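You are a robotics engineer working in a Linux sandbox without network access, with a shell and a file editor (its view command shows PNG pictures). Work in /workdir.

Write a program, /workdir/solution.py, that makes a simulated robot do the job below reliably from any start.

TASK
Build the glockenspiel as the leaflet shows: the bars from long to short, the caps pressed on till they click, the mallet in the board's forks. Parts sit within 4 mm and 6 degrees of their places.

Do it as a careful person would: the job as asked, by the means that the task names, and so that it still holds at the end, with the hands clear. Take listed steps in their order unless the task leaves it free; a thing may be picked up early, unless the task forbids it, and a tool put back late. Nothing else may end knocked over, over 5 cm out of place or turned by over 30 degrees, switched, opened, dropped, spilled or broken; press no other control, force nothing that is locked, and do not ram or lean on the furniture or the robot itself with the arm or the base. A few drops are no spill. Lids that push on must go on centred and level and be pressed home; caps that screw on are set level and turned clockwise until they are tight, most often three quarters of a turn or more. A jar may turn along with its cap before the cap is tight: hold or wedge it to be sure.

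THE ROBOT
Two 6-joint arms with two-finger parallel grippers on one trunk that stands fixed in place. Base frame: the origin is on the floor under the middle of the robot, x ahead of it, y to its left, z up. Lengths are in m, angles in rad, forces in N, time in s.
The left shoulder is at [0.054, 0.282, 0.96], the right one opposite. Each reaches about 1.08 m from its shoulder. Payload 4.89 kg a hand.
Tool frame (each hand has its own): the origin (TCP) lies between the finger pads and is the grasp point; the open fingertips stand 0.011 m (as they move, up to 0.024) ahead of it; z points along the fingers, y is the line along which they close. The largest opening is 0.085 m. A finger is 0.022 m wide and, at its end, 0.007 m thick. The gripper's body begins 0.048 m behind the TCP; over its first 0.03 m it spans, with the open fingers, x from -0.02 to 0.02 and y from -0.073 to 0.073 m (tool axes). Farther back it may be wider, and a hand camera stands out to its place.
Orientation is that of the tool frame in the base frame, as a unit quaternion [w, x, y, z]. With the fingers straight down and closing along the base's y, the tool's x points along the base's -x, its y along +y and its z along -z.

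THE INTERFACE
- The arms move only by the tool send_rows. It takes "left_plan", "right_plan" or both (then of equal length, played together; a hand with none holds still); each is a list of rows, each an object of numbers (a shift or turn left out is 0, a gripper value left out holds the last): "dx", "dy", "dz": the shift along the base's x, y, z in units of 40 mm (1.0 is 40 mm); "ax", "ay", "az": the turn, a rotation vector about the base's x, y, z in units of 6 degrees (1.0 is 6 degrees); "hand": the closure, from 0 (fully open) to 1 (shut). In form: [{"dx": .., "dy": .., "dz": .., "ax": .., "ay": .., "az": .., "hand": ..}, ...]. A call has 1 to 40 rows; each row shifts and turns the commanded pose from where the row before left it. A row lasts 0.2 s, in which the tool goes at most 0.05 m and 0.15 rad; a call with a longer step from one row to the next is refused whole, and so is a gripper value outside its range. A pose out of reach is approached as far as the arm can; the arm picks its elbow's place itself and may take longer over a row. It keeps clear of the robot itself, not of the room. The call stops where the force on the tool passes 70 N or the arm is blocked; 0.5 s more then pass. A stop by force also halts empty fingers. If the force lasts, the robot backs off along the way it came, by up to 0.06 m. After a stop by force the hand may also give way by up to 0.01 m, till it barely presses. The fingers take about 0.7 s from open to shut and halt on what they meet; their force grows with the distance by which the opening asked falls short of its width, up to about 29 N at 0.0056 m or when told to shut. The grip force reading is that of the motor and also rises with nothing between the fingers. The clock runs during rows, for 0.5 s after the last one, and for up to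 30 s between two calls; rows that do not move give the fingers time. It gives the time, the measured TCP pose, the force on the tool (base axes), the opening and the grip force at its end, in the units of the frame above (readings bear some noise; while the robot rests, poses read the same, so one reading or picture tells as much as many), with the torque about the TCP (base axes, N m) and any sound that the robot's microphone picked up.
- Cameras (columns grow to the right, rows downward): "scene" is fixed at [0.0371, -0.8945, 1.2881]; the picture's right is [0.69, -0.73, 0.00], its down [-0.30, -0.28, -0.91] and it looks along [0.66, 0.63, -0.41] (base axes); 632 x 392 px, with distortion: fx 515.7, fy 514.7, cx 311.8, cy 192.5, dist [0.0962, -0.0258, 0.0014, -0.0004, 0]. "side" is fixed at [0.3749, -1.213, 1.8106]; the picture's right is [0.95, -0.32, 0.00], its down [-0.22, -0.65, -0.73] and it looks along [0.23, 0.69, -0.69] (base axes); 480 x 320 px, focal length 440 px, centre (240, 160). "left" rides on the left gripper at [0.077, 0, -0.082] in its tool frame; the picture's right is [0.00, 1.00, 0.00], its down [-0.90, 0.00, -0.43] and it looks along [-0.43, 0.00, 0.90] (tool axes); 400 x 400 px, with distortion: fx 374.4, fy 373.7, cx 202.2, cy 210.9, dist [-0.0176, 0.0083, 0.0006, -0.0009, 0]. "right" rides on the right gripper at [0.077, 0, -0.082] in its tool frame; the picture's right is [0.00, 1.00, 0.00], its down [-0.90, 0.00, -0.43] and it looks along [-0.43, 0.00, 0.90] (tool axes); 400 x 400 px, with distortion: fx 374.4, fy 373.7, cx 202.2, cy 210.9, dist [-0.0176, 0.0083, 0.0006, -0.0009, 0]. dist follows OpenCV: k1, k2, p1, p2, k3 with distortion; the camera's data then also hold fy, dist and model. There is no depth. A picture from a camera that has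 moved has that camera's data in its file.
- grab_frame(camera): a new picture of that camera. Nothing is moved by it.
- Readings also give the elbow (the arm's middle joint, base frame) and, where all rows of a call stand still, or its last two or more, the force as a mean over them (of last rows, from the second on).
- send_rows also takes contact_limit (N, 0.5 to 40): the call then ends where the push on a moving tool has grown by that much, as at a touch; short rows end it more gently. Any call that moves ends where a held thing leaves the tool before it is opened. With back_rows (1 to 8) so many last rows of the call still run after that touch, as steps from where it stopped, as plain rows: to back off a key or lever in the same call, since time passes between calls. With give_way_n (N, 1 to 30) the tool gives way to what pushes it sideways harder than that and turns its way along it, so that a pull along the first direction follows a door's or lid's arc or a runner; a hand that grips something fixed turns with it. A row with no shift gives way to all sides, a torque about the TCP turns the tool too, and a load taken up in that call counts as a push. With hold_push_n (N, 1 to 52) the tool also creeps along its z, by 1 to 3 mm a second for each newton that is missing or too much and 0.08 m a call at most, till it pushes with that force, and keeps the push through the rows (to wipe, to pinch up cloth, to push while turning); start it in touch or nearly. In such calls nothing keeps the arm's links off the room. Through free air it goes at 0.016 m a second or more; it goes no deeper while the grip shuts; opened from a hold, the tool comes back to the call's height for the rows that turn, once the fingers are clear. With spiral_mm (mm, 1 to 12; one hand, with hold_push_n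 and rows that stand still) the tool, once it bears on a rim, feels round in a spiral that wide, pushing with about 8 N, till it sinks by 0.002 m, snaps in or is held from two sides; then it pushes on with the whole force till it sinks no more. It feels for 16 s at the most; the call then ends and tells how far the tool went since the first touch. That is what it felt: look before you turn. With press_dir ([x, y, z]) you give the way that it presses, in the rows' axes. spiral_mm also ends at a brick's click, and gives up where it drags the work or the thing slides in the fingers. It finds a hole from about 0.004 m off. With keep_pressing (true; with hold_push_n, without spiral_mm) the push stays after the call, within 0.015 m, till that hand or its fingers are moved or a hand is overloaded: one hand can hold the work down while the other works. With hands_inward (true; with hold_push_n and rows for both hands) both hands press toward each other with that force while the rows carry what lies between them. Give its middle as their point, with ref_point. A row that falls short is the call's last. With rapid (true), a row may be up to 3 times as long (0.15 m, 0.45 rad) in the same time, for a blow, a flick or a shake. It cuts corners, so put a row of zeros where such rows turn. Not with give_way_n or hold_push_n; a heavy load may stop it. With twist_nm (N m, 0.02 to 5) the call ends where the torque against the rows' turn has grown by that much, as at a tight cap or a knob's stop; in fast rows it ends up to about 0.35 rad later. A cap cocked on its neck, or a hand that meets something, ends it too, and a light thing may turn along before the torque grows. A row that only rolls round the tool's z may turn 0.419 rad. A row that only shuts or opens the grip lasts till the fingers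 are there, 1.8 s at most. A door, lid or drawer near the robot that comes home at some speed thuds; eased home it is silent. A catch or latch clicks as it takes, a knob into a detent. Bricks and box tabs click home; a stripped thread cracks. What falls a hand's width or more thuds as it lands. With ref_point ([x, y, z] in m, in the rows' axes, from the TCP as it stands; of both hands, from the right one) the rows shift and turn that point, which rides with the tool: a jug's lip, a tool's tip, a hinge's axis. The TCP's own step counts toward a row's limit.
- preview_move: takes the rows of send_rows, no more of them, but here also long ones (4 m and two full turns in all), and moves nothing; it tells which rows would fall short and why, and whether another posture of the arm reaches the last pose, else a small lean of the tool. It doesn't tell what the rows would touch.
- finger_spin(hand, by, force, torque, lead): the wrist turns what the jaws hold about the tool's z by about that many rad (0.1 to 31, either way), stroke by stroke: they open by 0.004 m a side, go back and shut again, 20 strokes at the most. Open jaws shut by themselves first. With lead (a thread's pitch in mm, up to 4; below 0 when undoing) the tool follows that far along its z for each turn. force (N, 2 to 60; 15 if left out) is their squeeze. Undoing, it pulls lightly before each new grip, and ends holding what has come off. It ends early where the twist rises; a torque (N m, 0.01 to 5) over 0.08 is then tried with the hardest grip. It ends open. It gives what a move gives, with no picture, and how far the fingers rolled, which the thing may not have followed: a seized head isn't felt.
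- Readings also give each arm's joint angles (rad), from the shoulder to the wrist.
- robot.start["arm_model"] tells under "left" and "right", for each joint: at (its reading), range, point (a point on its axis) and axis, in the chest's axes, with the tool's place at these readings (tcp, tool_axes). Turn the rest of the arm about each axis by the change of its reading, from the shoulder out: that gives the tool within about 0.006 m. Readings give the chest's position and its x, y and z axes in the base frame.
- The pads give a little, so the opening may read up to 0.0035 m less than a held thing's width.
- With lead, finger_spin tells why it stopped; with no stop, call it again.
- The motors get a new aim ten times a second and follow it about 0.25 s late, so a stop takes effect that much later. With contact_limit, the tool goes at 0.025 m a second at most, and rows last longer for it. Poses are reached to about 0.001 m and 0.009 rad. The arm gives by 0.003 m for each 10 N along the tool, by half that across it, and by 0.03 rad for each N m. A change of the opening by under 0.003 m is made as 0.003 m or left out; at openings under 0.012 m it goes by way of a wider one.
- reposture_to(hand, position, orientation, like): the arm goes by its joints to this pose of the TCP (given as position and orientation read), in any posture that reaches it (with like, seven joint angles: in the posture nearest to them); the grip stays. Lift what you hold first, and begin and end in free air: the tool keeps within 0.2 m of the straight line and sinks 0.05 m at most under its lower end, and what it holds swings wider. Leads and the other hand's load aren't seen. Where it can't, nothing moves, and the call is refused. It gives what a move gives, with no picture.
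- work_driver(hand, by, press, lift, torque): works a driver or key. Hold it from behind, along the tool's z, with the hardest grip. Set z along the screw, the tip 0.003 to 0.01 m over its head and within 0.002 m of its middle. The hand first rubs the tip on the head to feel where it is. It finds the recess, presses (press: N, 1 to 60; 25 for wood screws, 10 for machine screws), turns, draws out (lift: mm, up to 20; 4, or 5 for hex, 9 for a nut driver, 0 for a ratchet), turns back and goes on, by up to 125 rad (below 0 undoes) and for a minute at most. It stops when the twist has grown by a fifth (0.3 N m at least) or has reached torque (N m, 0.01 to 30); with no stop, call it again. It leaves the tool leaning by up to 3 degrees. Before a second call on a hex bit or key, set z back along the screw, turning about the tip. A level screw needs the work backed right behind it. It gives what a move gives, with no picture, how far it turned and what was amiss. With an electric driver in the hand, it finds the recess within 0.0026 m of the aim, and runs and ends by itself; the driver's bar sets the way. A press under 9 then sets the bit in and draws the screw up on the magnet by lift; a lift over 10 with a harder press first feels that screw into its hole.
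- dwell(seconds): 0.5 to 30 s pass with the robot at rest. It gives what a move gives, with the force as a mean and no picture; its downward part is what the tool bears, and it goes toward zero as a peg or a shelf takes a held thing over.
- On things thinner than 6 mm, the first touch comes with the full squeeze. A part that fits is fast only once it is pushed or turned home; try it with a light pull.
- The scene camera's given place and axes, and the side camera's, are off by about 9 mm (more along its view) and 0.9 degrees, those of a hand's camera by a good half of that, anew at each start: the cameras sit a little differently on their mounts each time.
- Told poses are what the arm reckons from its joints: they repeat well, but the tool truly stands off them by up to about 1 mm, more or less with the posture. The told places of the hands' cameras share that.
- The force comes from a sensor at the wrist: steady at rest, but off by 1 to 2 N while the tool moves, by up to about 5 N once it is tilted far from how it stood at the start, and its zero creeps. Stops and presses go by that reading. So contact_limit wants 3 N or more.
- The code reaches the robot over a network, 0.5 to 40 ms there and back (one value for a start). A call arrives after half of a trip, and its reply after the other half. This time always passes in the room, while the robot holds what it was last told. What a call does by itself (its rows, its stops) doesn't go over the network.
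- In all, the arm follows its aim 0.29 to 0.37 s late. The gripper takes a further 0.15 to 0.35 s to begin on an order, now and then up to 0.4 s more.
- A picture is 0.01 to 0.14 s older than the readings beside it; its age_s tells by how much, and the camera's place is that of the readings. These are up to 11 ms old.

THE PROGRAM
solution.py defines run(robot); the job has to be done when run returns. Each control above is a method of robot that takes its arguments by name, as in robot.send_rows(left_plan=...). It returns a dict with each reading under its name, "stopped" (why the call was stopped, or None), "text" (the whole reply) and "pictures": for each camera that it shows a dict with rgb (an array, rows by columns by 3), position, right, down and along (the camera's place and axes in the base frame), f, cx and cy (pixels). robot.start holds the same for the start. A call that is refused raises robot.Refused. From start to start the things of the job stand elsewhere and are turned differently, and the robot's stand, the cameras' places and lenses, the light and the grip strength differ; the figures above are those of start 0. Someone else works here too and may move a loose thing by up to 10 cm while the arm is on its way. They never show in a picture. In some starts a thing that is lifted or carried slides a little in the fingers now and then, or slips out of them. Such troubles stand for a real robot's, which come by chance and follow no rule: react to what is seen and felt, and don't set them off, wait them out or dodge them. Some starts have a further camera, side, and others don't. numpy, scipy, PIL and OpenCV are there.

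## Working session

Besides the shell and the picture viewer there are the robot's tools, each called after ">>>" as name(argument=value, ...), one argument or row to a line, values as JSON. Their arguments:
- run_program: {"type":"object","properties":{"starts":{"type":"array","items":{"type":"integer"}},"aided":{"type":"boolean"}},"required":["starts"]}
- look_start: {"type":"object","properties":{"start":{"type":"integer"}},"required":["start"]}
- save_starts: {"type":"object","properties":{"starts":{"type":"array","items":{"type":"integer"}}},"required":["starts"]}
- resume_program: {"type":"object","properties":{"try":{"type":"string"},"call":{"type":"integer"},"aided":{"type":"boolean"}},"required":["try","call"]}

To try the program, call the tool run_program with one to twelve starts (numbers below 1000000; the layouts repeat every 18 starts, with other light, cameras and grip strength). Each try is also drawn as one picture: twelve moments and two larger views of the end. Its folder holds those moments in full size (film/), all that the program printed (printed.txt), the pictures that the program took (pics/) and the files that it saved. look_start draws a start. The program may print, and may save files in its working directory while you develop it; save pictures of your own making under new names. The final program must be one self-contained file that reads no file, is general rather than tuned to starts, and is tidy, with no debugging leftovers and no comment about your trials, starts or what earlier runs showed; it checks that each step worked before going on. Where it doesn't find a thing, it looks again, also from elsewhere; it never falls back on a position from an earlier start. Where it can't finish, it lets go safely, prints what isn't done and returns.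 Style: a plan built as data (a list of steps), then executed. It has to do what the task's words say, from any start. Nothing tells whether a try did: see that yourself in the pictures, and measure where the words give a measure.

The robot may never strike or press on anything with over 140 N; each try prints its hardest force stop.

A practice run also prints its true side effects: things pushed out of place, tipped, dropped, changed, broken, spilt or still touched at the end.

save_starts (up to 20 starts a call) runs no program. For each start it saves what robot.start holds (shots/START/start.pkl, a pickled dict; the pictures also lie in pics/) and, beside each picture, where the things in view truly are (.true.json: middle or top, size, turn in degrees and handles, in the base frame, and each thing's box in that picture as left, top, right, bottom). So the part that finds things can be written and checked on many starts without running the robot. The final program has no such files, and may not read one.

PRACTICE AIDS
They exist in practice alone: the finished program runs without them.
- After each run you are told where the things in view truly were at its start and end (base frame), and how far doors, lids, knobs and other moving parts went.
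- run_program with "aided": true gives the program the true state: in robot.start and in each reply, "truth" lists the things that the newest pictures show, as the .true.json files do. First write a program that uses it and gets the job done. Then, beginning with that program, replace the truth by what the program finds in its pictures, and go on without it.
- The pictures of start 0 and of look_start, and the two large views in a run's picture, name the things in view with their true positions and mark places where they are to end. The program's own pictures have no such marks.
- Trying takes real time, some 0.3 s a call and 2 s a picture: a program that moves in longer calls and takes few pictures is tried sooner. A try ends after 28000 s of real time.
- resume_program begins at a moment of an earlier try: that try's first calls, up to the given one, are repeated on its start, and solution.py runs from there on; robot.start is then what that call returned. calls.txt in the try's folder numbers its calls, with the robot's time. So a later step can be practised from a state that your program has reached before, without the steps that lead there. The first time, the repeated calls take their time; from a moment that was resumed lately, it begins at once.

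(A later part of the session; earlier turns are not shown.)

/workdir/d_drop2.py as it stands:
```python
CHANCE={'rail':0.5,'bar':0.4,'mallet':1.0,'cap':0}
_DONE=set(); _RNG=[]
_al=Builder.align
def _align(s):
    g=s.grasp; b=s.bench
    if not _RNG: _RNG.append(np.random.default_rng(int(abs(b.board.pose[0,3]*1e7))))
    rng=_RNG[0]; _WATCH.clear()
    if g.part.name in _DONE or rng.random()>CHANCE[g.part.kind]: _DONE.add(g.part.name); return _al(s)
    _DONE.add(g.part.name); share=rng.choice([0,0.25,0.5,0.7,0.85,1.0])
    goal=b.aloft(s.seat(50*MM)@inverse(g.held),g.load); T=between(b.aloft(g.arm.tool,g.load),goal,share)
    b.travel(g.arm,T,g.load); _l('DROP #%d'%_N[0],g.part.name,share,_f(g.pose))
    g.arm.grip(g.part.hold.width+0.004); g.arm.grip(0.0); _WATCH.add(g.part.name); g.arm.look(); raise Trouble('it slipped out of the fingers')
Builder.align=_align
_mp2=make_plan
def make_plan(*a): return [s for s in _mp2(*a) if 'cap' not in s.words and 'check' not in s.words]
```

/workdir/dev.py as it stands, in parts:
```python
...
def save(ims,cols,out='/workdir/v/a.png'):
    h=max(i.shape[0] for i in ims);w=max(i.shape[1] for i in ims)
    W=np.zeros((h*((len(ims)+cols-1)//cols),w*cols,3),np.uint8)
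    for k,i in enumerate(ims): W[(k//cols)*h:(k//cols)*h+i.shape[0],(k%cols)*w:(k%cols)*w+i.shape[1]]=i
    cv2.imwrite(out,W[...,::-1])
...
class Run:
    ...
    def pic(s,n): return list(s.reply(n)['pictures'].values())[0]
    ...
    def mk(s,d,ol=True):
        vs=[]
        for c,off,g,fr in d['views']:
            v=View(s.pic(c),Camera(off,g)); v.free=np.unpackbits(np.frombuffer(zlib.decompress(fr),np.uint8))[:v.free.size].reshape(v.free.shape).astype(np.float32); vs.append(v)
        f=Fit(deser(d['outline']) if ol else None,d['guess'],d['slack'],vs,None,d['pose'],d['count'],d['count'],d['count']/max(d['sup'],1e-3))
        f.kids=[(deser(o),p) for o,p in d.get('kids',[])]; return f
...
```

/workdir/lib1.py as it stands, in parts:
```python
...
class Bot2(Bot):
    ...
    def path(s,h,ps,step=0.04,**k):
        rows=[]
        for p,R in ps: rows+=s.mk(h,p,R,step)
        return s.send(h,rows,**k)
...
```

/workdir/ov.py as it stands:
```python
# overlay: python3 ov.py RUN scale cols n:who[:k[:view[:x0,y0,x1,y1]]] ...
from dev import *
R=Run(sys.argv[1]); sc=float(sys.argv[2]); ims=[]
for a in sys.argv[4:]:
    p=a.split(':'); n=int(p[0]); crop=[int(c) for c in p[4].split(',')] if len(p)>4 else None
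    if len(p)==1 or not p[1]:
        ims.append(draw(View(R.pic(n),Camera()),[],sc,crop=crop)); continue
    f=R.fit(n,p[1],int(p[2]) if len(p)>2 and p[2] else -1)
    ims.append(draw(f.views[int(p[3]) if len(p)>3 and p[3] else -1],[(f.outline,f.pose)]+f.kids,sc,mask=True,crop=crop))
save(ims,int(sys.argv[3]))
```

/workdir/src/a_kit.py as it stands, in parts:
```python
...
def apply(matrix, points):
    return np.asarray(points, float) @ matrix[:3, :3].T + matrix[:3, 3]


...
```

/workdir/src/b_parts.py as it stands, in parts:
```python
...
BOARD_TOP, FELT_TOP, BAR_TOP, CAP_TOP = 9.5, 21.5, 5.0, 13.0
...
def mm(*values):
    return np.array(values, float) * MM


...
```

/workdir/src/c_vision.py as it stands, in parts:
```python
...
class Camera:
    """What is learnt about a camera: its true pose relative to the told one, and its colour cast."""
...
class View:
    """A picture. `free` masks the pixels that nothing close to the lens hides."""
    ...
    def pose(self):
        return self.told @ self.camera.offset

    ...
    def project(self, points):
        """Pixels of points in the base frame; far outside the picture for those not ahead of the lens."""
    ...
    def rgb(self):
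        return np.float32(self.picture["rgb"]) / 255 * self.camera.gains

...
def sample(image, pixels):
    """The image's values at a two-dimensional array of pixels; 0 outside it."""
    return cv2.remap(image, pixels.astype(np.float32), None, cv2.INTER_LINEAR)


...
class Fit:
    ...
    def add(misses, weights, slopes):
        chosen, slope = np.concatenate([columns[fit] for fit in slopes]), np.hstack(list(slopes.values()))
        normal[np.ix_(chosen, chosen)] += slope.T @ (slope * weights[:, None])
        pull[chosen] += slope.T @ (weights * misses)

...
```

```bash
cd /workdir; for s in 0 1 2 3 4 5; do echo == $s; grep -A3 "^DROP" runs/025_start$s/log.txt | grep "DROP\|truth" | cut -c1-120; done
```

```text
== 0
DROP #110 red bar 0.25 (751.0 189.2 787.6|y-7.4 t0.2)
   truth #113 red bar [0.752, 0.189, 0.736] yaw -97.0 tilt 10
== 1
DROP #66 red rail 1.0 (855.1 23.0 781.7|y91.5 t0.6)
   truth #69 red felted rail [0.856, 0.021, 0.748] yaw 91.0 tilt 0
DROP #171 orange bar 0.7 (821.7 163.4 794.9|y-5.4 t0.2)
   truth #174 orange bar [0.826, 0.232, 0.729] yaw -109.0 tilt 33
DROP #258 yellow bar 1.0 (813.4 66.1 799.7|y4.4 t0.3)
   truth #261 yellow bar [0.813, 0.066, 0.753] yaw -86.0 tilt 0
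== 2
DROP #66 red rail 0.85 (844.3 -102.2 780.7|y88.8 t0.6)
   truth #69 red felted rail [0.846, -0.103, 0.748] yaw -91.0 tilt 0
DROP #149 red bar 0.5 (777.5 138.0 791.9|y2.6 t0.2)
   truth #152 red bar [0.779, 0.138, 0.739] yaw -87.0 tilt 0
DROP #327 pink bar 0.0 (716.1 190.3 782.6|y5.2 t0.3)
   truth #330 pink bar [0.718, 0.193, 0.734] yaw -100.0 tilt 0
DROP #381 mallet 0.5 (699.7 -76.3 793.4|y-88.3 t0.3)
   truth #384 mallet [0.699, -0.075, 0.727] yaw -88.0 tilt 8
== 3
DROP #90 green rail 0.0 (830.0 -279.6 781.3|y-3.0 t0.1)
   truth #93 green felted rail [0.827, -0.314, 0.728] yaw -4.0 tilt 90
== 4
DROP #66 red rail 1.0 (802.3 -88.0 781.6|y87.0 t0.3)
   truth #69 red felted rail [0.8, -0.088, 0.748] yaw 87.0 tilt 0
DROP #149 red bar 0.7 (808.2 -60.9 795.2|y-0.1 t0.4)
   truth #152 red bar [0.778, -0.057, 0.748] yaw 91.0 tilt 162
DROP #245 yellow bar 0.7 (807.4 -48.3 795.2|y0.2 t0.3)
   truth #248 yellow bar [0.801, -0.058, 0.753] yaw -99.0 tilt 0
DROP #300 green bar 1.0 (839.5 -104.4 801.9|y0.5 t0.1)
   truth #303 green bar [0.839, -0.105, 0.753] yaw -89.0 tilt 0
== 5
DROP #93 green rail 0.5 (750.3 -237.3 781.6|y43.7 t0.2)
   truth #96 green felted rail [0.751, -0.235, 0.759] yaw 41.0 tilt 11
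DROP #153 red bar 0.25 (700.9 176.2 787.3|y0.4 t0.5)
   truth #156 red bar [0.708, 0.146, 0.735] yaw 103.0 tilt 163
DROP #270 teal bar 0.7 (829.2 -30.5 794.4|y-13.5 t0.4)
   truth #273 teal bar [0.83, -0.029, 0.761] yaw -104.0 tilt 2
DROP #328 blue bar 0.7 (759.7 -15.1 795.9|y-3.4 t0.2)
   truth #331 blue bar [0.757, -0.018, 0.761] yaw -94.0 tilt 8
DROP #383 purple bar 1.0 (799.7 -175.4 801.3|y-5.8 t0.5)
   truth #386 purple bar [0.8, -0.175, 0.753] yaw -97.0 tilt 0
```

```bash
cd /workdir && awk '/^DROP/,0' runs/025_start0/log.txt | grep -v "settle\|travel\|candidates" | cut -c1-135 | awk '!/see_held/ || !s[$5]++' | head -48
```

```text
DROP #110 red bar 0.25 (751.0 189.2 787.6|y-7.4 t0.2)
   #111 _align l n1  t188 [748.4 189.5 811.8] F [0.4, 0.9, 0.0] w28.7   
   #112 _align l n1  t189 [748.4 189.5 811.8] F [0.6, 0.9, 0.1] w0.0   
   truth #113 red bar [0.752, 0.189, 0.736] yaw -97.0 tilt 10
TROUBLE #113 it slipped out of the fingers
  track 3 [118, 116, 120, 126] (826.8 -88.4 719.6|y-93.2 t0.1) d (-0.54 -0.08 0.53|-0.08 -0.03 -0.12) sup 0.98
plan red bar (751.6 189.1 733.0|y172.9 t9.6) left lean 15 cant -0 x -3 open 41 turns 180 0 0.0s
  fit confirm red bar [141] (752.1 188.8 733.1|y-7.3 t9.7) d (0.52 -0.25 0.11|-0.00 0.03 -0.14) sup 0.98 n199
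   #142 grab l n1  t248 [754.  188.8 787.5] F [-0.2, 0.4, 0.4] w40.9   
   #143 grab l n1 {'contact_limit': 5.0} t250 [753.1 188.7 757.8] F [0.4, 0.7, 0.6] w40.9   
   truth #144 red bar [0.753, 0.189, 0.737] yaw -97.0 tilt 10
   #144 grab l n1  t252 [753.2 188.7 758.1] F [0.6, 0.7, 1.1] w25.2   
  fit see_held red bar [145] (752.7 188.9 733.6|y-6.6 t10.1) d (0.47 0.19 0.62|-0.32 0.43 0.70) sup 0.99 n154
  fit see_held red bar [148] (850.5 22.2 800.6|y-3.6 t0.1) d (-0.16 0.25 -0.20|0.11 -0.00 -0.15) sup 0.98 n151
  track 3 [148] (827.7 -89.3 719.0|y-93.3 t0.0) d (0.87 0.88 -0.10|-0.01 -0.04 -0.02) sup 0.95
  fit see_held red bar [151] (852.4 21.6 772.1|y-3.4 t0.2) d (0.34 -0.21 0.15|-0.03 -0.14 0.02) sup 0.98 n153
  track 3 [148, 151] (827.6 -89.4 719.1|y-93.2 t0.0) d (0.08 -0.10 0.07|-0.03 -0.03 0.01) sup 0.96
   #152 lower l n1 {'contact_limit': 5.0} t260 [849.4  21.5 784.4] F [1.0, 0.4, 3.3] w24.8   
  fit see_held red bar [153] (849.8 21.3 763.7|y-4.0 t2.4) d (-3.33 -0.39 3.62|-0.09 2.26 -0.57) sup 0.40 n63
  fit see_held red bar [156] (851.5 22.1 800.6|y-3.7 t0.2) d (0.16 0.49 0.12|0.09 0.49 -0.07) sup 0.93 n166
  track 3 [156] (827.9 -89.1 719.0|y-93.2 t0.1) d (-0.27 0.34 -0.06|-0.02 -0.05 0.01) sup 0.96
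  fit see_held red bar [159] (852.1 21.8 771.9|y-3.6 t0.2) d (-0.08 -0.53 -0.36|0.07 -0.14 0.02) sup 0.96 n171
  track 3 [156, 159] (828.1 -89.3 718.8|y-93.2 t0.1) d (0.14 0.22 -0.26|-0.03 -0.07 0.04) sup 0.97
   #160 lower l n1 {'contact_limit': 5.0} t267 [845.2  22.2 783.6] F [1.4, 0.9, 1.4] w24.8 the force on the tool changed   
  fit see_held red bar [161] (848.2 21.6 763.2|y-4.7 t3.0) d (-4.02 -0.17 3.85|-1.12 2.85 -1.11) sup 0.39 n59
  fit see_held red bar [164] (853.2 20.7 799.5|y-3.9 t0.5) d (0.24 -0.41 -0.52|0.09 0.57 -0.40) sup 0.59 n76
TROUBLE #164 the red bar doesn't lie in the hand as it should
   #166 set_down l n1 {'contact_limit': 5.0} t274 [748.6 188.9 759.1] F [1.6, 0.6, 1.1] w24.8 the force on the tool changed   
   #167 release l n1  t276 [748.6 188.9 759.1] F [0.5, 0.7, 0.9] w31.8   
   #168 release l n4  t277 [748.3 188.8 809.3] F [0.6, 0.7, -0.3] w31.8   
  track 3 [173, 171, 175, 181] (826.7 -88.2 719.6|y-93.2 t0.1) d (-0.96 -1.44 0.53|-0.08 -0.01 -0.01) sup 0.97
plan red bar (750.7 188.1 736.4|y172.8 t0.2) left lean 15 cant -0 x -3 open 41 turns 180 0 0.0s
  fit confirm red bar [196] (750.9 188.2 736.5|y-7.4 t0.2) d (0.13 0.16 0.14|-0.00 -0.02 -0.20) sup 0.97 n195
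   #197 grab l n1  t336 [748.6 188.8 790.3] F [0.4, 0.7, 0.4] w40.9   
   #198 grab l n1 {'contact_limit': 5.0} t337 [747.8 188.  760.7] F [-0.1, 0.8, 1.2] w40.9   
   #199 grab l n1  t339 [747.8 188.  760.8] F [0.2, 0.4, 1.5] w24.8   
  fit see_held red bar [200] (750.7 187.5 736.3|y-7.3 t0.2) d (-0.05 -0.73 -0.17|0.01 0.01 0.11) sup 0.99 n156
  fit see_held red bar [203] (850.5 22.6 801.4|y-3.7 t0.4) d (0.08 -0.25 -0.16|0.06 -0.02 0.12) sup 0.98 n153
  track 3 [203] (827.6 -89.5 719.0|y-93.2 t0.0) d (1.19 0.95 -0.10|-0.02 -0.04 -0.03) sup 0.97
  fit see_held red bar [208] (851.7 22.2 771.7|y-3.6 t0.1) d (0.05 0.42 -0.18|-0.14 -0.08 -0.01) sup 0.98 n154
  track 3 [203, 208] (827.6 -89.4 718.9|y-93.2 t0.0) d (-0.07 0.00 -0.16|-0.02 -0.04 -0.01) sup 0.97
   #209 lower l n1 {'contact_limit': 5.0} t350 [848.9  22.4 783.9] F [1.2, 0.4, 4.0] w24.8   
  fit see_held red bar [210] (857.9 21.7 759.8|y-3.7 t6.9) d (5.88 -0.12 0.73|0.11 6.89 -0.16) sup 0.52 n81
  fit see_held red bar [213] (850.5 21.5 799.9|y-3.6 t0.5) d (0.09 0.04 0.03|-0.37 0.01 -0.01) sup 0.97 n170
  track 3 [213] (827.9 -89.2 718.9|y-93.2 t0.1) d (-0.21 0.24 -0.20|-0.02 -0.05 0.00) sup 0.96
  fit see_held red bar [217] (852.2 21.5 772.2|y-3.7 t0.6) d (-0.10 -0.36 0.13|0.34 0.03 -0.08) sup 0.98 n175
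  track 3 [213, 217] (827.7 -89.4 719.1|y-93.2 t0.1) d (0.21 -0.18 0.08|-0.05 -0.05 0.03) sup 0.97
   #218 lower l n1 {'contact_limit': 5.0} t359 [844.8  22.  784.1] F [1.1, 0.6, 3.7] w24.8   
```

```bash
cd /workdir && python3 ov.py 025_start0 1.4 3 151:track 153 153:see_held:0 161 208:track 210
```

```text
(no output)
```

View /workdir/v/a.png

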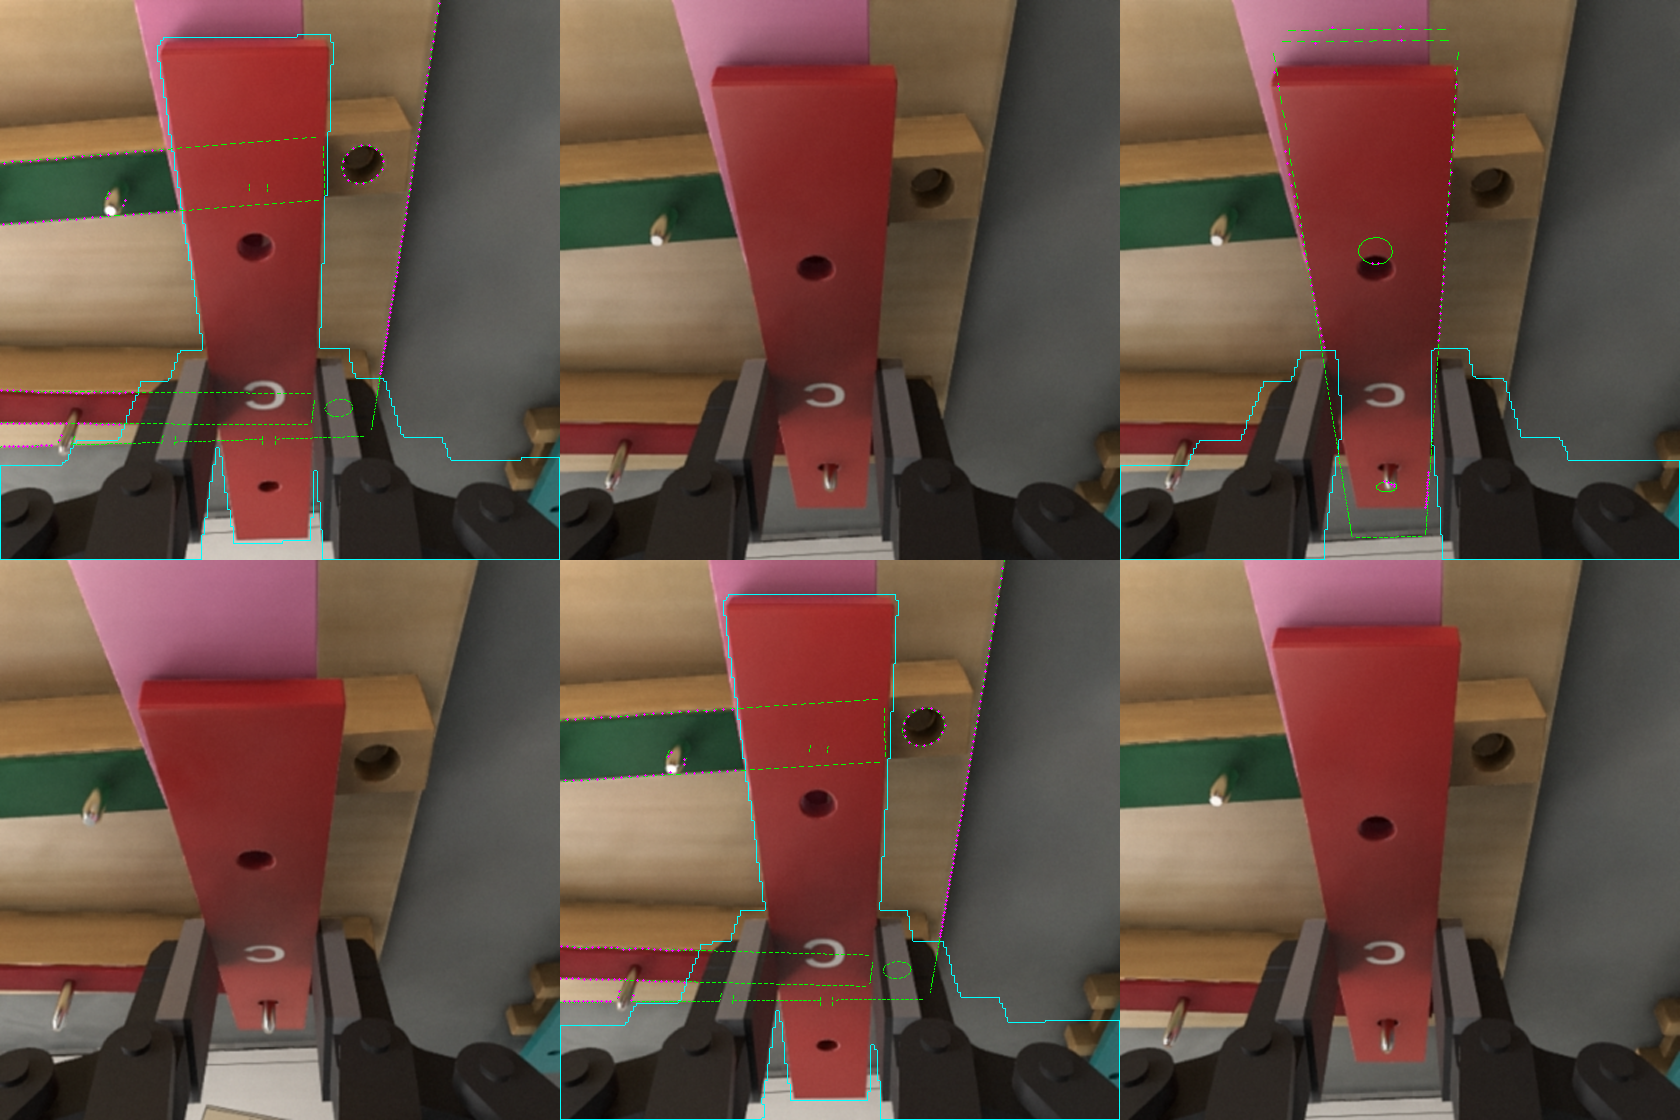

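```bash
cd /workdir && python3 - <<'E'
from dev import *
R=Run('025_start3'); P=np.array([0.827,-0.314,0.728]); ims=[]
for n in sorted(R.png):
    if n<93 or n>165: continue
    v=View(R.pic(n),Camera()); p=v.project(P)
    if np.all(np.abs(p-200)<170): ims.append(v.picture['rgb']); print(n,end=' ')
save(ims[:8],4)
E
```

```text
93 117 119 121 123 125 145 147 149 
```

View /workdir/v/a.png

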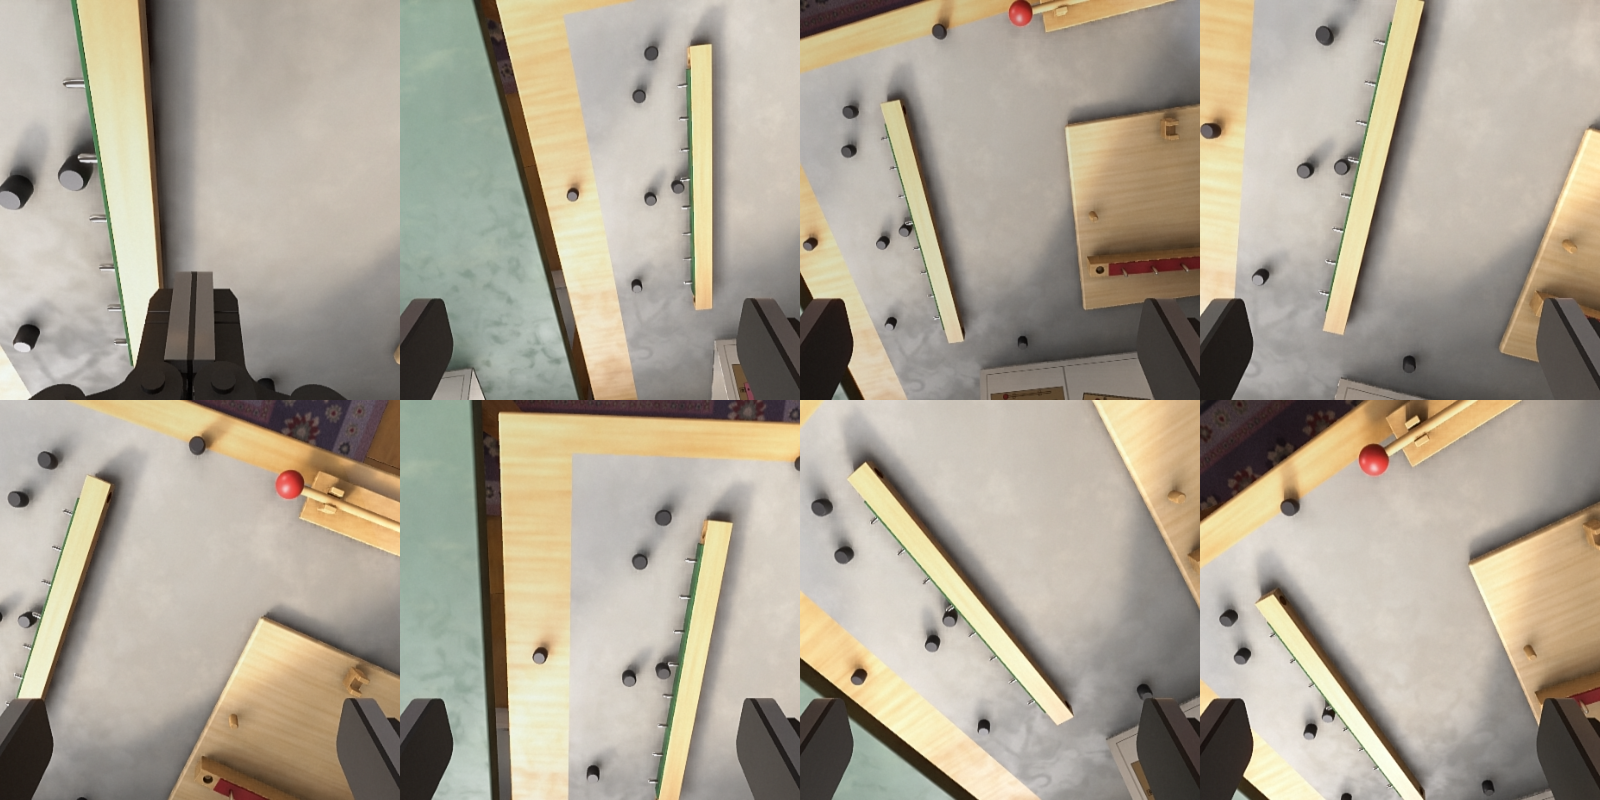

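```bash
cd /workdir && cat > t35.py <<'E'
from dev import *
def letter(view,frame):
    def mark(x0):
        P=apply(frame,mm(*[[(x0+x,y,BAR_TOP) for x in np.arange(-9,9.1,.5)] for y in np.arange(-7,7.1,.5)]))
        im=sample(np.log(view.rgb.min(2)+0.05),view.project(P))
        top=cv2.morphologyEx(im,cv2.MORPH_TOPHAT,np.ones((9,9)))
        return np.percentile(top,92),np.median(sample(view.rgb.min(2),view.project(P))),sample(view.free,view.project(P)).mean()
    return mark(0),mark(-19)
rows=[]; ims=[]
for p in sorted(glob.glob('runs/02[45]*')):
    R=Run(os.path.basename(p)); seen=set()
    for d in R.fits:
        if d['who']=='confirm' and 'bar' in d['name'] and d['sup']>0.65 and d['n'] not in seen:
            seen.add(d['n']); f=R.mk(d,False); a,b=letter(f.views[0],f.pose); rows.append((round(a[0],2),round(b[0],2),round(a[1],2),round(a[2],2),p[5:],d['n'],d['name']))
            c=f.views[0].project(f.pose[:3,3]).astype(int); im=cv2.getRectSubPix(f.views[0].picture['rgb'],(80,80),tuple(map(float,c))); ims.append((a[0],cv2.resize(im,None,fx=2,fy=2)))
for r in sorted(rows)[:12]: print(*r)
print(len(rows),'flank max',max(r[1] for r in rows))
save([i for a,i in sorted(ims,key=lambda t:t[0])[:16]],8)
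E
python3 t35.py
```

```text
0.05 0.05 0.12 1.0 025_start5 184 red bar
0.06 0.06 0.13 1.0 025_start4 202 red bar
0.28 0.01 0.71 1.0 024_start16 248 pink bar
0.38 0.03 0.58 1.0 024_start16 149 yellow bar
0.46 0.04 0.55 1.0 024_start15 325 pink bar
0.49 0.02 0.36 1.0 025_start2 358 pink bar
0.5 0.02 0.31 1.0 025_start2 321 pink bar
0.5 0.04 0.52 1.0 024_start10 140 yellow bar
0.52 0.04 0.31 1.0 024_start10 233 pink bar
0.52 0.05 0.29 1.0 024_start36 232 pink bar
0.52 0.11 0.2 1.0 025_start1 507 yellow bar
0.53 0.02 0.36 1.0 024_start11 231 pink bar
93 flank max 0.17
```

```bash
cd /workdir && ls && wc -l src/*.py && cat build.py && cat edit.py
```

```text
alltruth.py
build.py
cam0_left.pkl
cam0_right.pkl
colstat.py
d_drop.py
d_drop2.py
d_leaf.py
d_log.py
d_near.py
d_resume.py
d_settle.py
d_survey.py
d_truth.py
dev.py
dig.py
edit.py
lib0.py
lib1.py
log.txt
mkresume.py
model_shots.pkl
mont.py
ov.py
p_right.pkl
pfit.py
pics
reach.py
replay.py
retrack.py
runs
shots
solution.py
src
start0
t1.py
t10.py
t11.py
t2.py
t20.py
t21.py
t22.py
t23.py
t24.py
t3.py
t30.py
t31.py
t32.py
t33.py
t34.py
t35.py
t4.py
t5.py
t6.py
t7.py
t8.py
t9.py
texam.py
theld.py
tmal.py
tmal2.py
tplan.py
trail.py
treg.py
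tstat.py
tstick.py
tstock.py
v
  260 src/a_kit.py
  166 src/b_parts.py
  309 src/c_vision.py
  165 src/d_finding.py
  110 src/e_arms.py
  167 src/f_grasps.py
  364 src/g_bench.py
  318 src/h_build.py
 1859 total
import glob,sys
s=''.join(open(f).read() for f in sorted(glob.glob('/workdir/src/*.py')))
for f in sys.argv[1:]: s+='\n\n'+open(f).read()
open('/workdir/solution.py','w').write(s)
def _p(f): return '/workdir/src/'+f+('' if f.endswith('.py') else '.py')
def sub(f,a,b,n=1):
    s=open(_p(f)).read(); assert a in s,(f,a); open(_p(f),'w').write(s.replace(a,b,n))
def cut(f,a,b,new):
    s=open(_p(f)).read(); i=s.index(a); j=s.index(b,i) if b else len(s); open(_p(f),'w').write(s[:i]+new+s[j:])
```

```bash
cd /workdir && cat src/a_kit.py src/b_parts.py
```

```text
"""Build the glockenspiel: rails on the board, bars on the rails, caps on the pins, mallet in the forks.

Parts are found in the hand cameras' pictures by colour and then measured by fitting their known
outlines to the edges seen. Poses are 4 x 4 matrices in the base frame; lengths are in metres.
"""
from copy import copy
from dataclasses import dataclass, field
from functools import cached_property
from itertools import product

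import cv2
import numpy as np
from scipy.spatial.transform import Rotation

MM = 0.001
DEG = np.pi / 180
UP = np.array([0.0, 0.0, 1.0])


# ---------------------------------------------------------------- poses

def pose(place=(0, 0, 0), turn=(0, 0, 0)):
    """The pose with this position and rotation vector."""
    matrix = np.eye(4)
    matrix[:3, :3] = Rotation.from_rotvec(turn).as_matrix()
    matrix[:3, 3] = place
    return matrix


def level(place, yaw=0.0):
    return pose(place, (0, 0, yaw))


def inverse(matrix):
    return np.linalg.inv(matrix)


def apply(matrix, points):
    return np.asarray(points, float) @ matrix[:3, :3].T + matrix[:3, 3]


def shifted(matrix, shift):
    return pose(shift) @ matrix


def raised(matrix, height):
    return shifted(matrix, height * UP)


def turned(matrix, yaw):
    """The pose, turned about its own z."""
    return matrix @ level((0, 0, 0), yaw)


def turn_of(matrix):
    return Rotation.from_matrix(matrix[:3, :3]).as_rotvec()


def yaw_of(matrix):
    return np.arctan2(matrix[1, 0], matrix[0, 0])


def tilt_of(matrix):
    return np.arccos(np.clip(matrix[2, 2], -1, 1))


def heading(yaw):
    return np.array([np.cos(yaw), np.sin(yaw), 0.0])


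def unit(vectors):
    return vectors / np.maximum(np.linalg.norm(vectors, axis=-1, keepdims=True), 1e-12)


def apart(a, b):
    """Distance between two places, seen from above."""
    return np.linalg.norm((np.asarray(a) - b)[..., :2], axis=-1)


# ---------------------------------------------------------------- boxes
# A box is its three ranges in its own frame. The room that a thing takes is a list of (pose, box) pairs.

def corners(box):
    return np.array(list(product(*box)))


def carried(frame, room):
    return [(frame @ place, box) for place, box in room]


def solids(room):
    """Middles, axes (as rows) and half sizes of the boxes."""
    frames, boxes = map(np.array, zip(*room))
    axes = frames[:, :3, :3].transpose(0, 2, 1)
    return frames[:, :3, 3] + np.einsum("bi,bik->bk", boxes.mean(2), axes), axes, np.ptp(boxes, axis=2) / 2


def gaps(first, second):
    """For each pair of boxes, how far apart they are at least; below zero where they overlap."""
    (middle_a, axes_a, half_a), (middle_b, axes_b, half_b) = solids(first), solids(second)
    axes_a, axes_b = np.broadcast_arrays(axes_a[:, None], axes_b[None])
    crossed = np.cross(axes_a[:, :, :, None], axes_b[:, :, None]).reshape(len(first), len(second), 9, 3)
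    axes = unit(np.concatenate([axes_a, axes_b, crossed + 1e-9], axis=2))
    spans = (np.abs(axes @ axes_a.swapaxes(2, 3)) @ half_a[:, None, :, None]
             + np.abs(axes @ axes_b.swapaxes(2, 3)) @ half_b[None, :, :, None])
    return np.max(np.abs(axes @ (middle_b[None] - middle_a[:, None])[..., None]) - spans, axis=(2, 3))


def hidden(points, eye, room):
    """Which of the points the boxes hide from the eye."""
    if not room:
        return np.zeros(len(points), bool)
    middles, axes, halves = solids(room)
    start = np.einsum("bik,bk->bi", axes, eye - middles)[:, None]
    ray = (points - eye) @ axes.swapaxes(1, 2) + 1e-12
    near, far = (-start - np.sign(ray) * halves[:, None]) / ray, (-start + np.sign(ray) * halves[:, None]) / ray
    return np.any(np.maximum(near.max(2), 0) < np.minimum(far.min(2), 0.995), axis=0)


# ---------------------------------------------------------------- outlines
# An outline gives, for an eye in the part's frame: points on the part's visible edges, the edges'
# directions, the outward directions, and the cue by which such an edge is told in a picture.

EDGE_STEP = 2 * MM


def line(a, b, outward, cue):
    a, b = np.array(a, float), np.array(b, float)
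    count = max(2, round(np.linalg.norm(b - a) / EDGE_STEP))
    points = a + (np.arange(count)[:, None] + 0.5) / count * (b - a)
    return points, np.tile(unit(b - a), (count, 1)), np.tile(outward, (count, 1)), cue


def arc(centre, radius, cue, middle=0.0, span=2 * np.pi, axes=((1, 0, 0), (0, 1, 0))):
    count = max(4, round(span * 2.5), round(span * radius / EDGE_STEP))
    angle = middle + ((np.arange(count) + 0.5) / count - 0.5) * span
    outward = np.c_[np.cos(angle), np.sin(angle)] @ axes
    return centre + radius * outward, np.c_[-np.sin(angle), np.cos(angle)] @ axes, outward, cue


@dataclass
class Slab:
    """The silhouette of a flat box with bevelled edges.

    With `blur` (rad), its sides are shiny and take on other colours. Where one shows, both its edges count,
    or neither if they lie closer together than that.
    """
    length: float
    width: float
    bottom: float
    top: float
    cue: str
    bevel: float = 0.0
    blur: float = 0.0

    def edges(self, eye):
        half = np.array([self.length, self.width, 0]) / 2
        inset = np.array([1, 0, 0, 1]) * self.bevel
        height = np.array([self.top, self.top - self.bevel, self.bottom + self.bevel, self.bottom])
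        for axis, sign in product((0, 1), (-1, 1)):
            outward, along = sign * np.eye(3)[axis], np.eye(3)[1 - axis] * (half - MM - self.bevel)
            angle = np.arctan2(half[axis] - inset - sign * eye[axis], eye[2] - height)
            outmost = angle.argmax()
            strip = angle[outmost] - angle[0]
            if strip < 0.002 or not self.blur:
                edges = {outmost: self.cue}
            else:
                edges = {0: "any", outmost: "any"} if strip > self.blur else {}
            for edge, cue in edges.items():
                middle = outward * (half - inset[edge]) + UP * height[edge]
                yield line(middle - along, middle + along, outward, cue)


@dataclass
class Hole:
    """The mouth of an upright hole. Its far wall is dark; past its near rim anything may show."""
    centre: np.ndarray
    radius: float

    def edges(self, eye):
        near = np.arctan2(*(eye - self.centre)[1::-1])
        yield arc(self.centre, self.radius, "dark", near + np.pi, np.pi)
        yield arc(self.centre, self.radius, "any", near, np.pi)


@dataclass
class Rod:
    """The two flanks of a round rod."""
    a: tuple
    b: tuple
    radius: float
    cue: str

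    def edges(self, eye):
        a, b = np.array(self.a), np.array(self.b)
        side = unit(np.cross(b - a, eye - a))
        for outward in (side, -side):
            yield line(a + self.radius * outward, b + self.radius * outward, outward, self.cue)


@dataclass
class Pin:
    """The tapered top of a shiny pin. Its tip counts only where it is seen against the rail's felt."""
    tip: np.ndarray
    felt_top: float
    felt_colour: str

    def edges(self, eye):
        slope = (self.tip - eye) / max(eye[2] - self.tip[2], MM)
        on_felt = abs(slope[1]) * (self.tip[2] - self.felt_top) < 5 * MM
        cue, shoulder = "not " + self.felt_colour if on_felt else "any", self.tip - 3 * MM * UP
        yield from Rod(shoulder - 4 * MM * UP, shoulder, 2 * MM, cue).edges(eye)
        if on_felt:
            rim = (self.tip, MM) if np.hypot(*slope[:2]) > 0.33 else (shoulder, 2 * MM)
            yield arc(*rim, cue, np.arctan2(slope[1], slope[0]), 90 * DEG)


@dataclass
class Drum:
    """The silhouette of a dark cylinder with rounded edges. An end that faces the eye may be lit."""
    radius: float
    height: float
    rounding: float

    def edges(self, eye):
        low, high = UP * self.rounding, UP * (self.height - self.rounding)
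        yield from Rod(low, high, self.radius, "dark").edges(eye)
        for end, out in ((low, -UP), (high, UP)):
            facing = (eye - end) @ out > 0
            middle = np.arctan2(eye[1], eye[0]) + np.pi * facing
            points, along, outward, cue = arc(end, self.radius - self.rounding, "any" if facing else "dark", middle, np.pi)
            normals = unit(np.cross(along, eye - points))
            normals *= np.sign(np.sum(normals * (outward + out), axis=1))[:, None]
            yield points + self.rounding * normals, along, normals, cue


@dataclass
class Ball:
    centre: tuple
    radius: float
    cue: str

    def edges(self, eye):
        sight = unit(eye - self.centre)
        first = unit(np.cross(sight, (0.6, 0.8, 0)))
        yield arc(np.array(self.centre), self.radius, self.cue, axes=(first, np.cross(sight, first)))


@dataclass
class Piece:
    """An outline, less the edges that the given boxes hide."""
    outline: list
    hiders: list

    def edges(self, eye):
        own = [edge for shape in self.outline for edge in shape.edges(eye)]
        for cue in dict.fromkeys(edge[3] for edge in own):
            columns = [np.vstack(column) for column in zip(*(edge[:3] for edge in own if edge[3] == cue))]
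            clear = ~hidden(columns[0], eye, self.hiders)
            yield *(column[clear] for column in columns), cue


# ---------------------------------------------------------------- the kit
# The board's frame has x from the long bars to the short ones and y from the forks to the back.
# Every other part has x along its length. Origins lie in the undersides; the mallet's is on its axis.

BAR_COLOURS = ("red", "orange", "yellow", "green", "teal", "blue", "purple", "pink")
BOARD_TOP, FELT_TOP, BAR_TOP, CAP_TOP = 9.5, 21.5, 5.0, 13.0
BARS_TOP = BOARD_TOP + FELT_TOP + BAR_TOP
BAR_PITCH, BAR_MIDDLE = 32.0, 17.8
RAIL_SPREAD, RAIL_SLANT = 37.5, 3.32 * DEG
PEG_X, FORK_X, FORK_Y = 136.0, 55.0, -95.0
PIN_TOPS = {"red": 38.0, "green": 32.0}
PIN_XS = [(index - 3.5) * BAR_PITCH / np.cos(RAIL_SLANT) for index in range(8)]
HALF_TURNS = (0.0, np.pi)
BALL, STICK_RADIUS = np.array([91 * MM, 0, 0]), 3.5 * MM
CAP_MIDDLE = CAP_TOP / 2 * MM * UP


def mm(*values):
    return np.array(values, float) * MM


@dataclass
class Patch:
    """The coloured face by which a part is told from above."""
    colour: str
    length: float
    width: float
    height: float


@dataclass
class Hold:
    """How a part is taken: its width between the pads, the heights that they cover, and the choices left."""
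    width: float
    low: float
    high: float
    offsets: tuple = (0.0,)
    turns: tuple = HALF_TURNS


@dataclass(eq=False)
class Part:
    """A part of the kit.

    `seat` is its place on the board, `rests` are heights over the table at which it may lie, and
    `rack` is the boxes of what it lies on at the first of them.
    """
    kind: str
    name: str
    outline: list
    boxes: list
    patch: Patch = None
    hold: Hold = None
    seat: np.ndarray = None
    rests: tuple = (0.0,)
    rack: tuple = ()
    pose: np.ndarray = None
    rack_pose: np.ndarray = None
    fitted: bool = False
    clicked: bool = False

    def room(self, frame=None):
        return [(self.pose if frame is None else frame, box) for box in self.boxes]


def make_board():
    forks = [mm((x - 5, x + 5), (FORK_Y - 9, FORK_Y + 9), (0, 31)) for x in (-FORK_X, FORK_X)]
    return Part("board", "board", [Slab(*mm(310, 225, 0, BOARD_TOP), "warm", bevel=2.3 * MM)],
                [mm((-155, 155), (-112.5, 112.5), (0, BOARD_TOP))] + forks, Patch("wood", *mm(310, 225, BOARD_TOP)))


def make_rail(colour, side):
    """The rail with this felt, at the back (side 1) or the front (side -1)."""
    top = PIN_TOPS[colour]
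    outline = [Slab(*mm(254.4, 15.05, 19.8, FELT_TOP), colour)]
    outline += [Hole(mm(x, 0, 20), 4.75 * MM) for x in (-136.2, 136.2)]
    outline += [Pin(mm(x, 0, top), FELT_TOP * MM, colour) for x in PIN_XS]
    boxes = [mm((-147, 147), (-8, 8), (0, FELT_TOP))] + [mm((x - 2, x + 2), (-2, 2), (0, top)) for x in PIN_XS]
    return Part("rail", f"{colour} rail", outline, boxes, Patch(colour, *mm(254, 16, FELT_TOP)),
                Hold(*mm(16, 7, 20), offsets=mm(0, -30, -60)),
                level(mm(0, BAR_MIDDLE + side * RAIL_SPREAD, BOARD_TOP), -side * RAIL_SLANT), mm(0, BOARD_TOP))


def pin_place(index):
    """Where bar number `index` lies along the board, and how far its holes are from its middle (mm)."""
    x = (index - 3.5) * BAR_PITCH
    return x, RAIL_SPREAD - x * np.tan(RAIL_SLANT)


def make_bar(index):
    colour, length = BAR_COLOURS[index], 159.4 - 6.72 * index
    x, hole = pin_place(index)
    outline = [Slab(*mm(length, 25, 0, BAR_TOP), colour, blur=0.016)]
    outline += [Hole(mm(end * hole, 0, BAR_TOP), 3 * MM) for end in (-1, 1)]
    return Part("bar", f"{colour} bar", outline, [mm((-length / 2, length / 2), (-12.5, 12.5), (0, BAR_TOP))],
                Patch(colour, *mm(length, 25, BAR_TOP)), Hold(*mm(25, -1.5, BAR_TOP), offsets=mm(0, -0.37 * length)),
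                level(mm(x, BAR_MIDDLE, BOARD_TOP + FELT_TOP), np.pi / 2), mm(12, 0, BOARD_TOP + FELT_TOP, 42),
                [mm((x - 5, x + 5), (-45, 45), (-12, 0)) for x in (-20, 20)])


def make_cap(index):
    x, hole = pin_place(index)
    return Part("cap", f"cap {index + 1}", [Drum(*mm(6.5, CAP_TOP, 1.7))], [mm((-6.5, 6.5), (-6.5, 6.5), (0, CAP_TOP))],
                Patch("black", *mm(13, 13, CAP_TOP / 2)), Hold(*mm(13, 3, CAP_TOP), turns=np.arange(24) * 15 * DEG),
                level(mm(x, BAR_MIDDLE + hole, BARS_TOP)), mm(0, BOARD_TOP, BARS_TOP))


def tipped(cap_pose, angle):
    """A cap's pose, turned about the y axis through its middle."""
    return cap_pose @ pose(CAP_MIDDLE, (0, angle, 0)) @ pose(-CAP_MIDDLE)


def make_mallet():
    outline = [Ball(BALL, 11 * MM, "red")]
    boxes = [mm((-102, 80), (-3.5, 3.5), (-3.5, 3.5)), mm((80, 102), (-11, 11), (-11, 11))]
    rack = [mm((-70, 70), (-18, 18), (-22, -17))] + [mm((x - 8, x + 8), (-9, 9), (-22, 8)) for x in (-FORK_X, FORK_X)]
    return Part("mallet", "mallet", outline, boxes, Patch("red", *mm(22, 22, 0)), Hold(*mm(7, -6, 6), mm(32, 20), (0.0,)),
                level(mm(0, FORK_Y, 25.7)), mm(21.5, 11, BARS_TOP + 11), rack)


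# ---------------------------------------------------------------- the hand

FULL_OPENING = 85 * MM
PAD_HALF, PAD_LENGTH = 11 * MM, 38 * MM
BODY_BOXES = [mm((-20, 20), (-73, 73), (-78, -48)), mm((-55, 60), (-45, 45), (-170, -68)),
              mm((60, 108), (-18, 18), (-115, -68)), mm((-60, 120), (-70, 70), (-300, -185))]


def tip_reach(opening):
    """How far the fingertips stand ahead of the TCP."""
    return np.interp(opening / MM, (17, 25, 34, 42, 59, 85), (24.0, 23.7, 23.0, 22.0, 19.0, 11.0)) * MM


def finger_boxes(opening):
    """Boxes (x, y and z ranges in the tool frame) round the pads, their carriers and the links."""
    gap, tip = opening / 2 / MM, tip_reach(opening) / MM
    one_side = [((-11, 11), (gap, gap + 7.5), (tip - 38, tip)),
                ((-8, 8), (gap + 7, gap + 15), (tip - 38, tip - 9)),
                ((-14, 14), (gap, gap + 20), (tip - 55, tip - 36)),
                ((-14, 14), (gap + 15, gap + 45), (tip - 70, tip - 42))]
    return [mm(x, (sign * y[0], sign * y[1]), z) for x, y, z in one_side for sign in (-1, 1)]


@dataclass
class Pads:
    """The edges of the two finger pads, in the tool frame, that the hand's camera sees against the ground."""
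    opening: float

    def edges(self, eye):
        tip = tip_reach(self.opening) / MM
        for side in (-1, 1):
            y = side * self.opening / 2 / MM
            yield line(mm(-11, y, tip - 20), mm(-11, y, tip - 4), (-1, 0, 0), "dark")
            yield line(mm(-7, y, tip), mm(7, y, tip), UP, "dark")
            yield line(mm(10.2, y + side, tip - 1.6), mm(10.2, y + side * 6.5, tip - 1.6), UP, "dark")


def hand_room(opening):
    return [(np.eye(4), box) for box in finger_boxes(opening) + BODY_BOXES]


def stance(yaw, lean=0.0, cant=0.0):
    """The tool's turn with the fingers down, leaning ahead along `yaw` and canted sideways; the camera is behind."""
    return level((0, 0, 0), yaw) @ pose(turn=(cant, 0, 0)) @ pose(turn=(0, np.pi - lean, 0))
```

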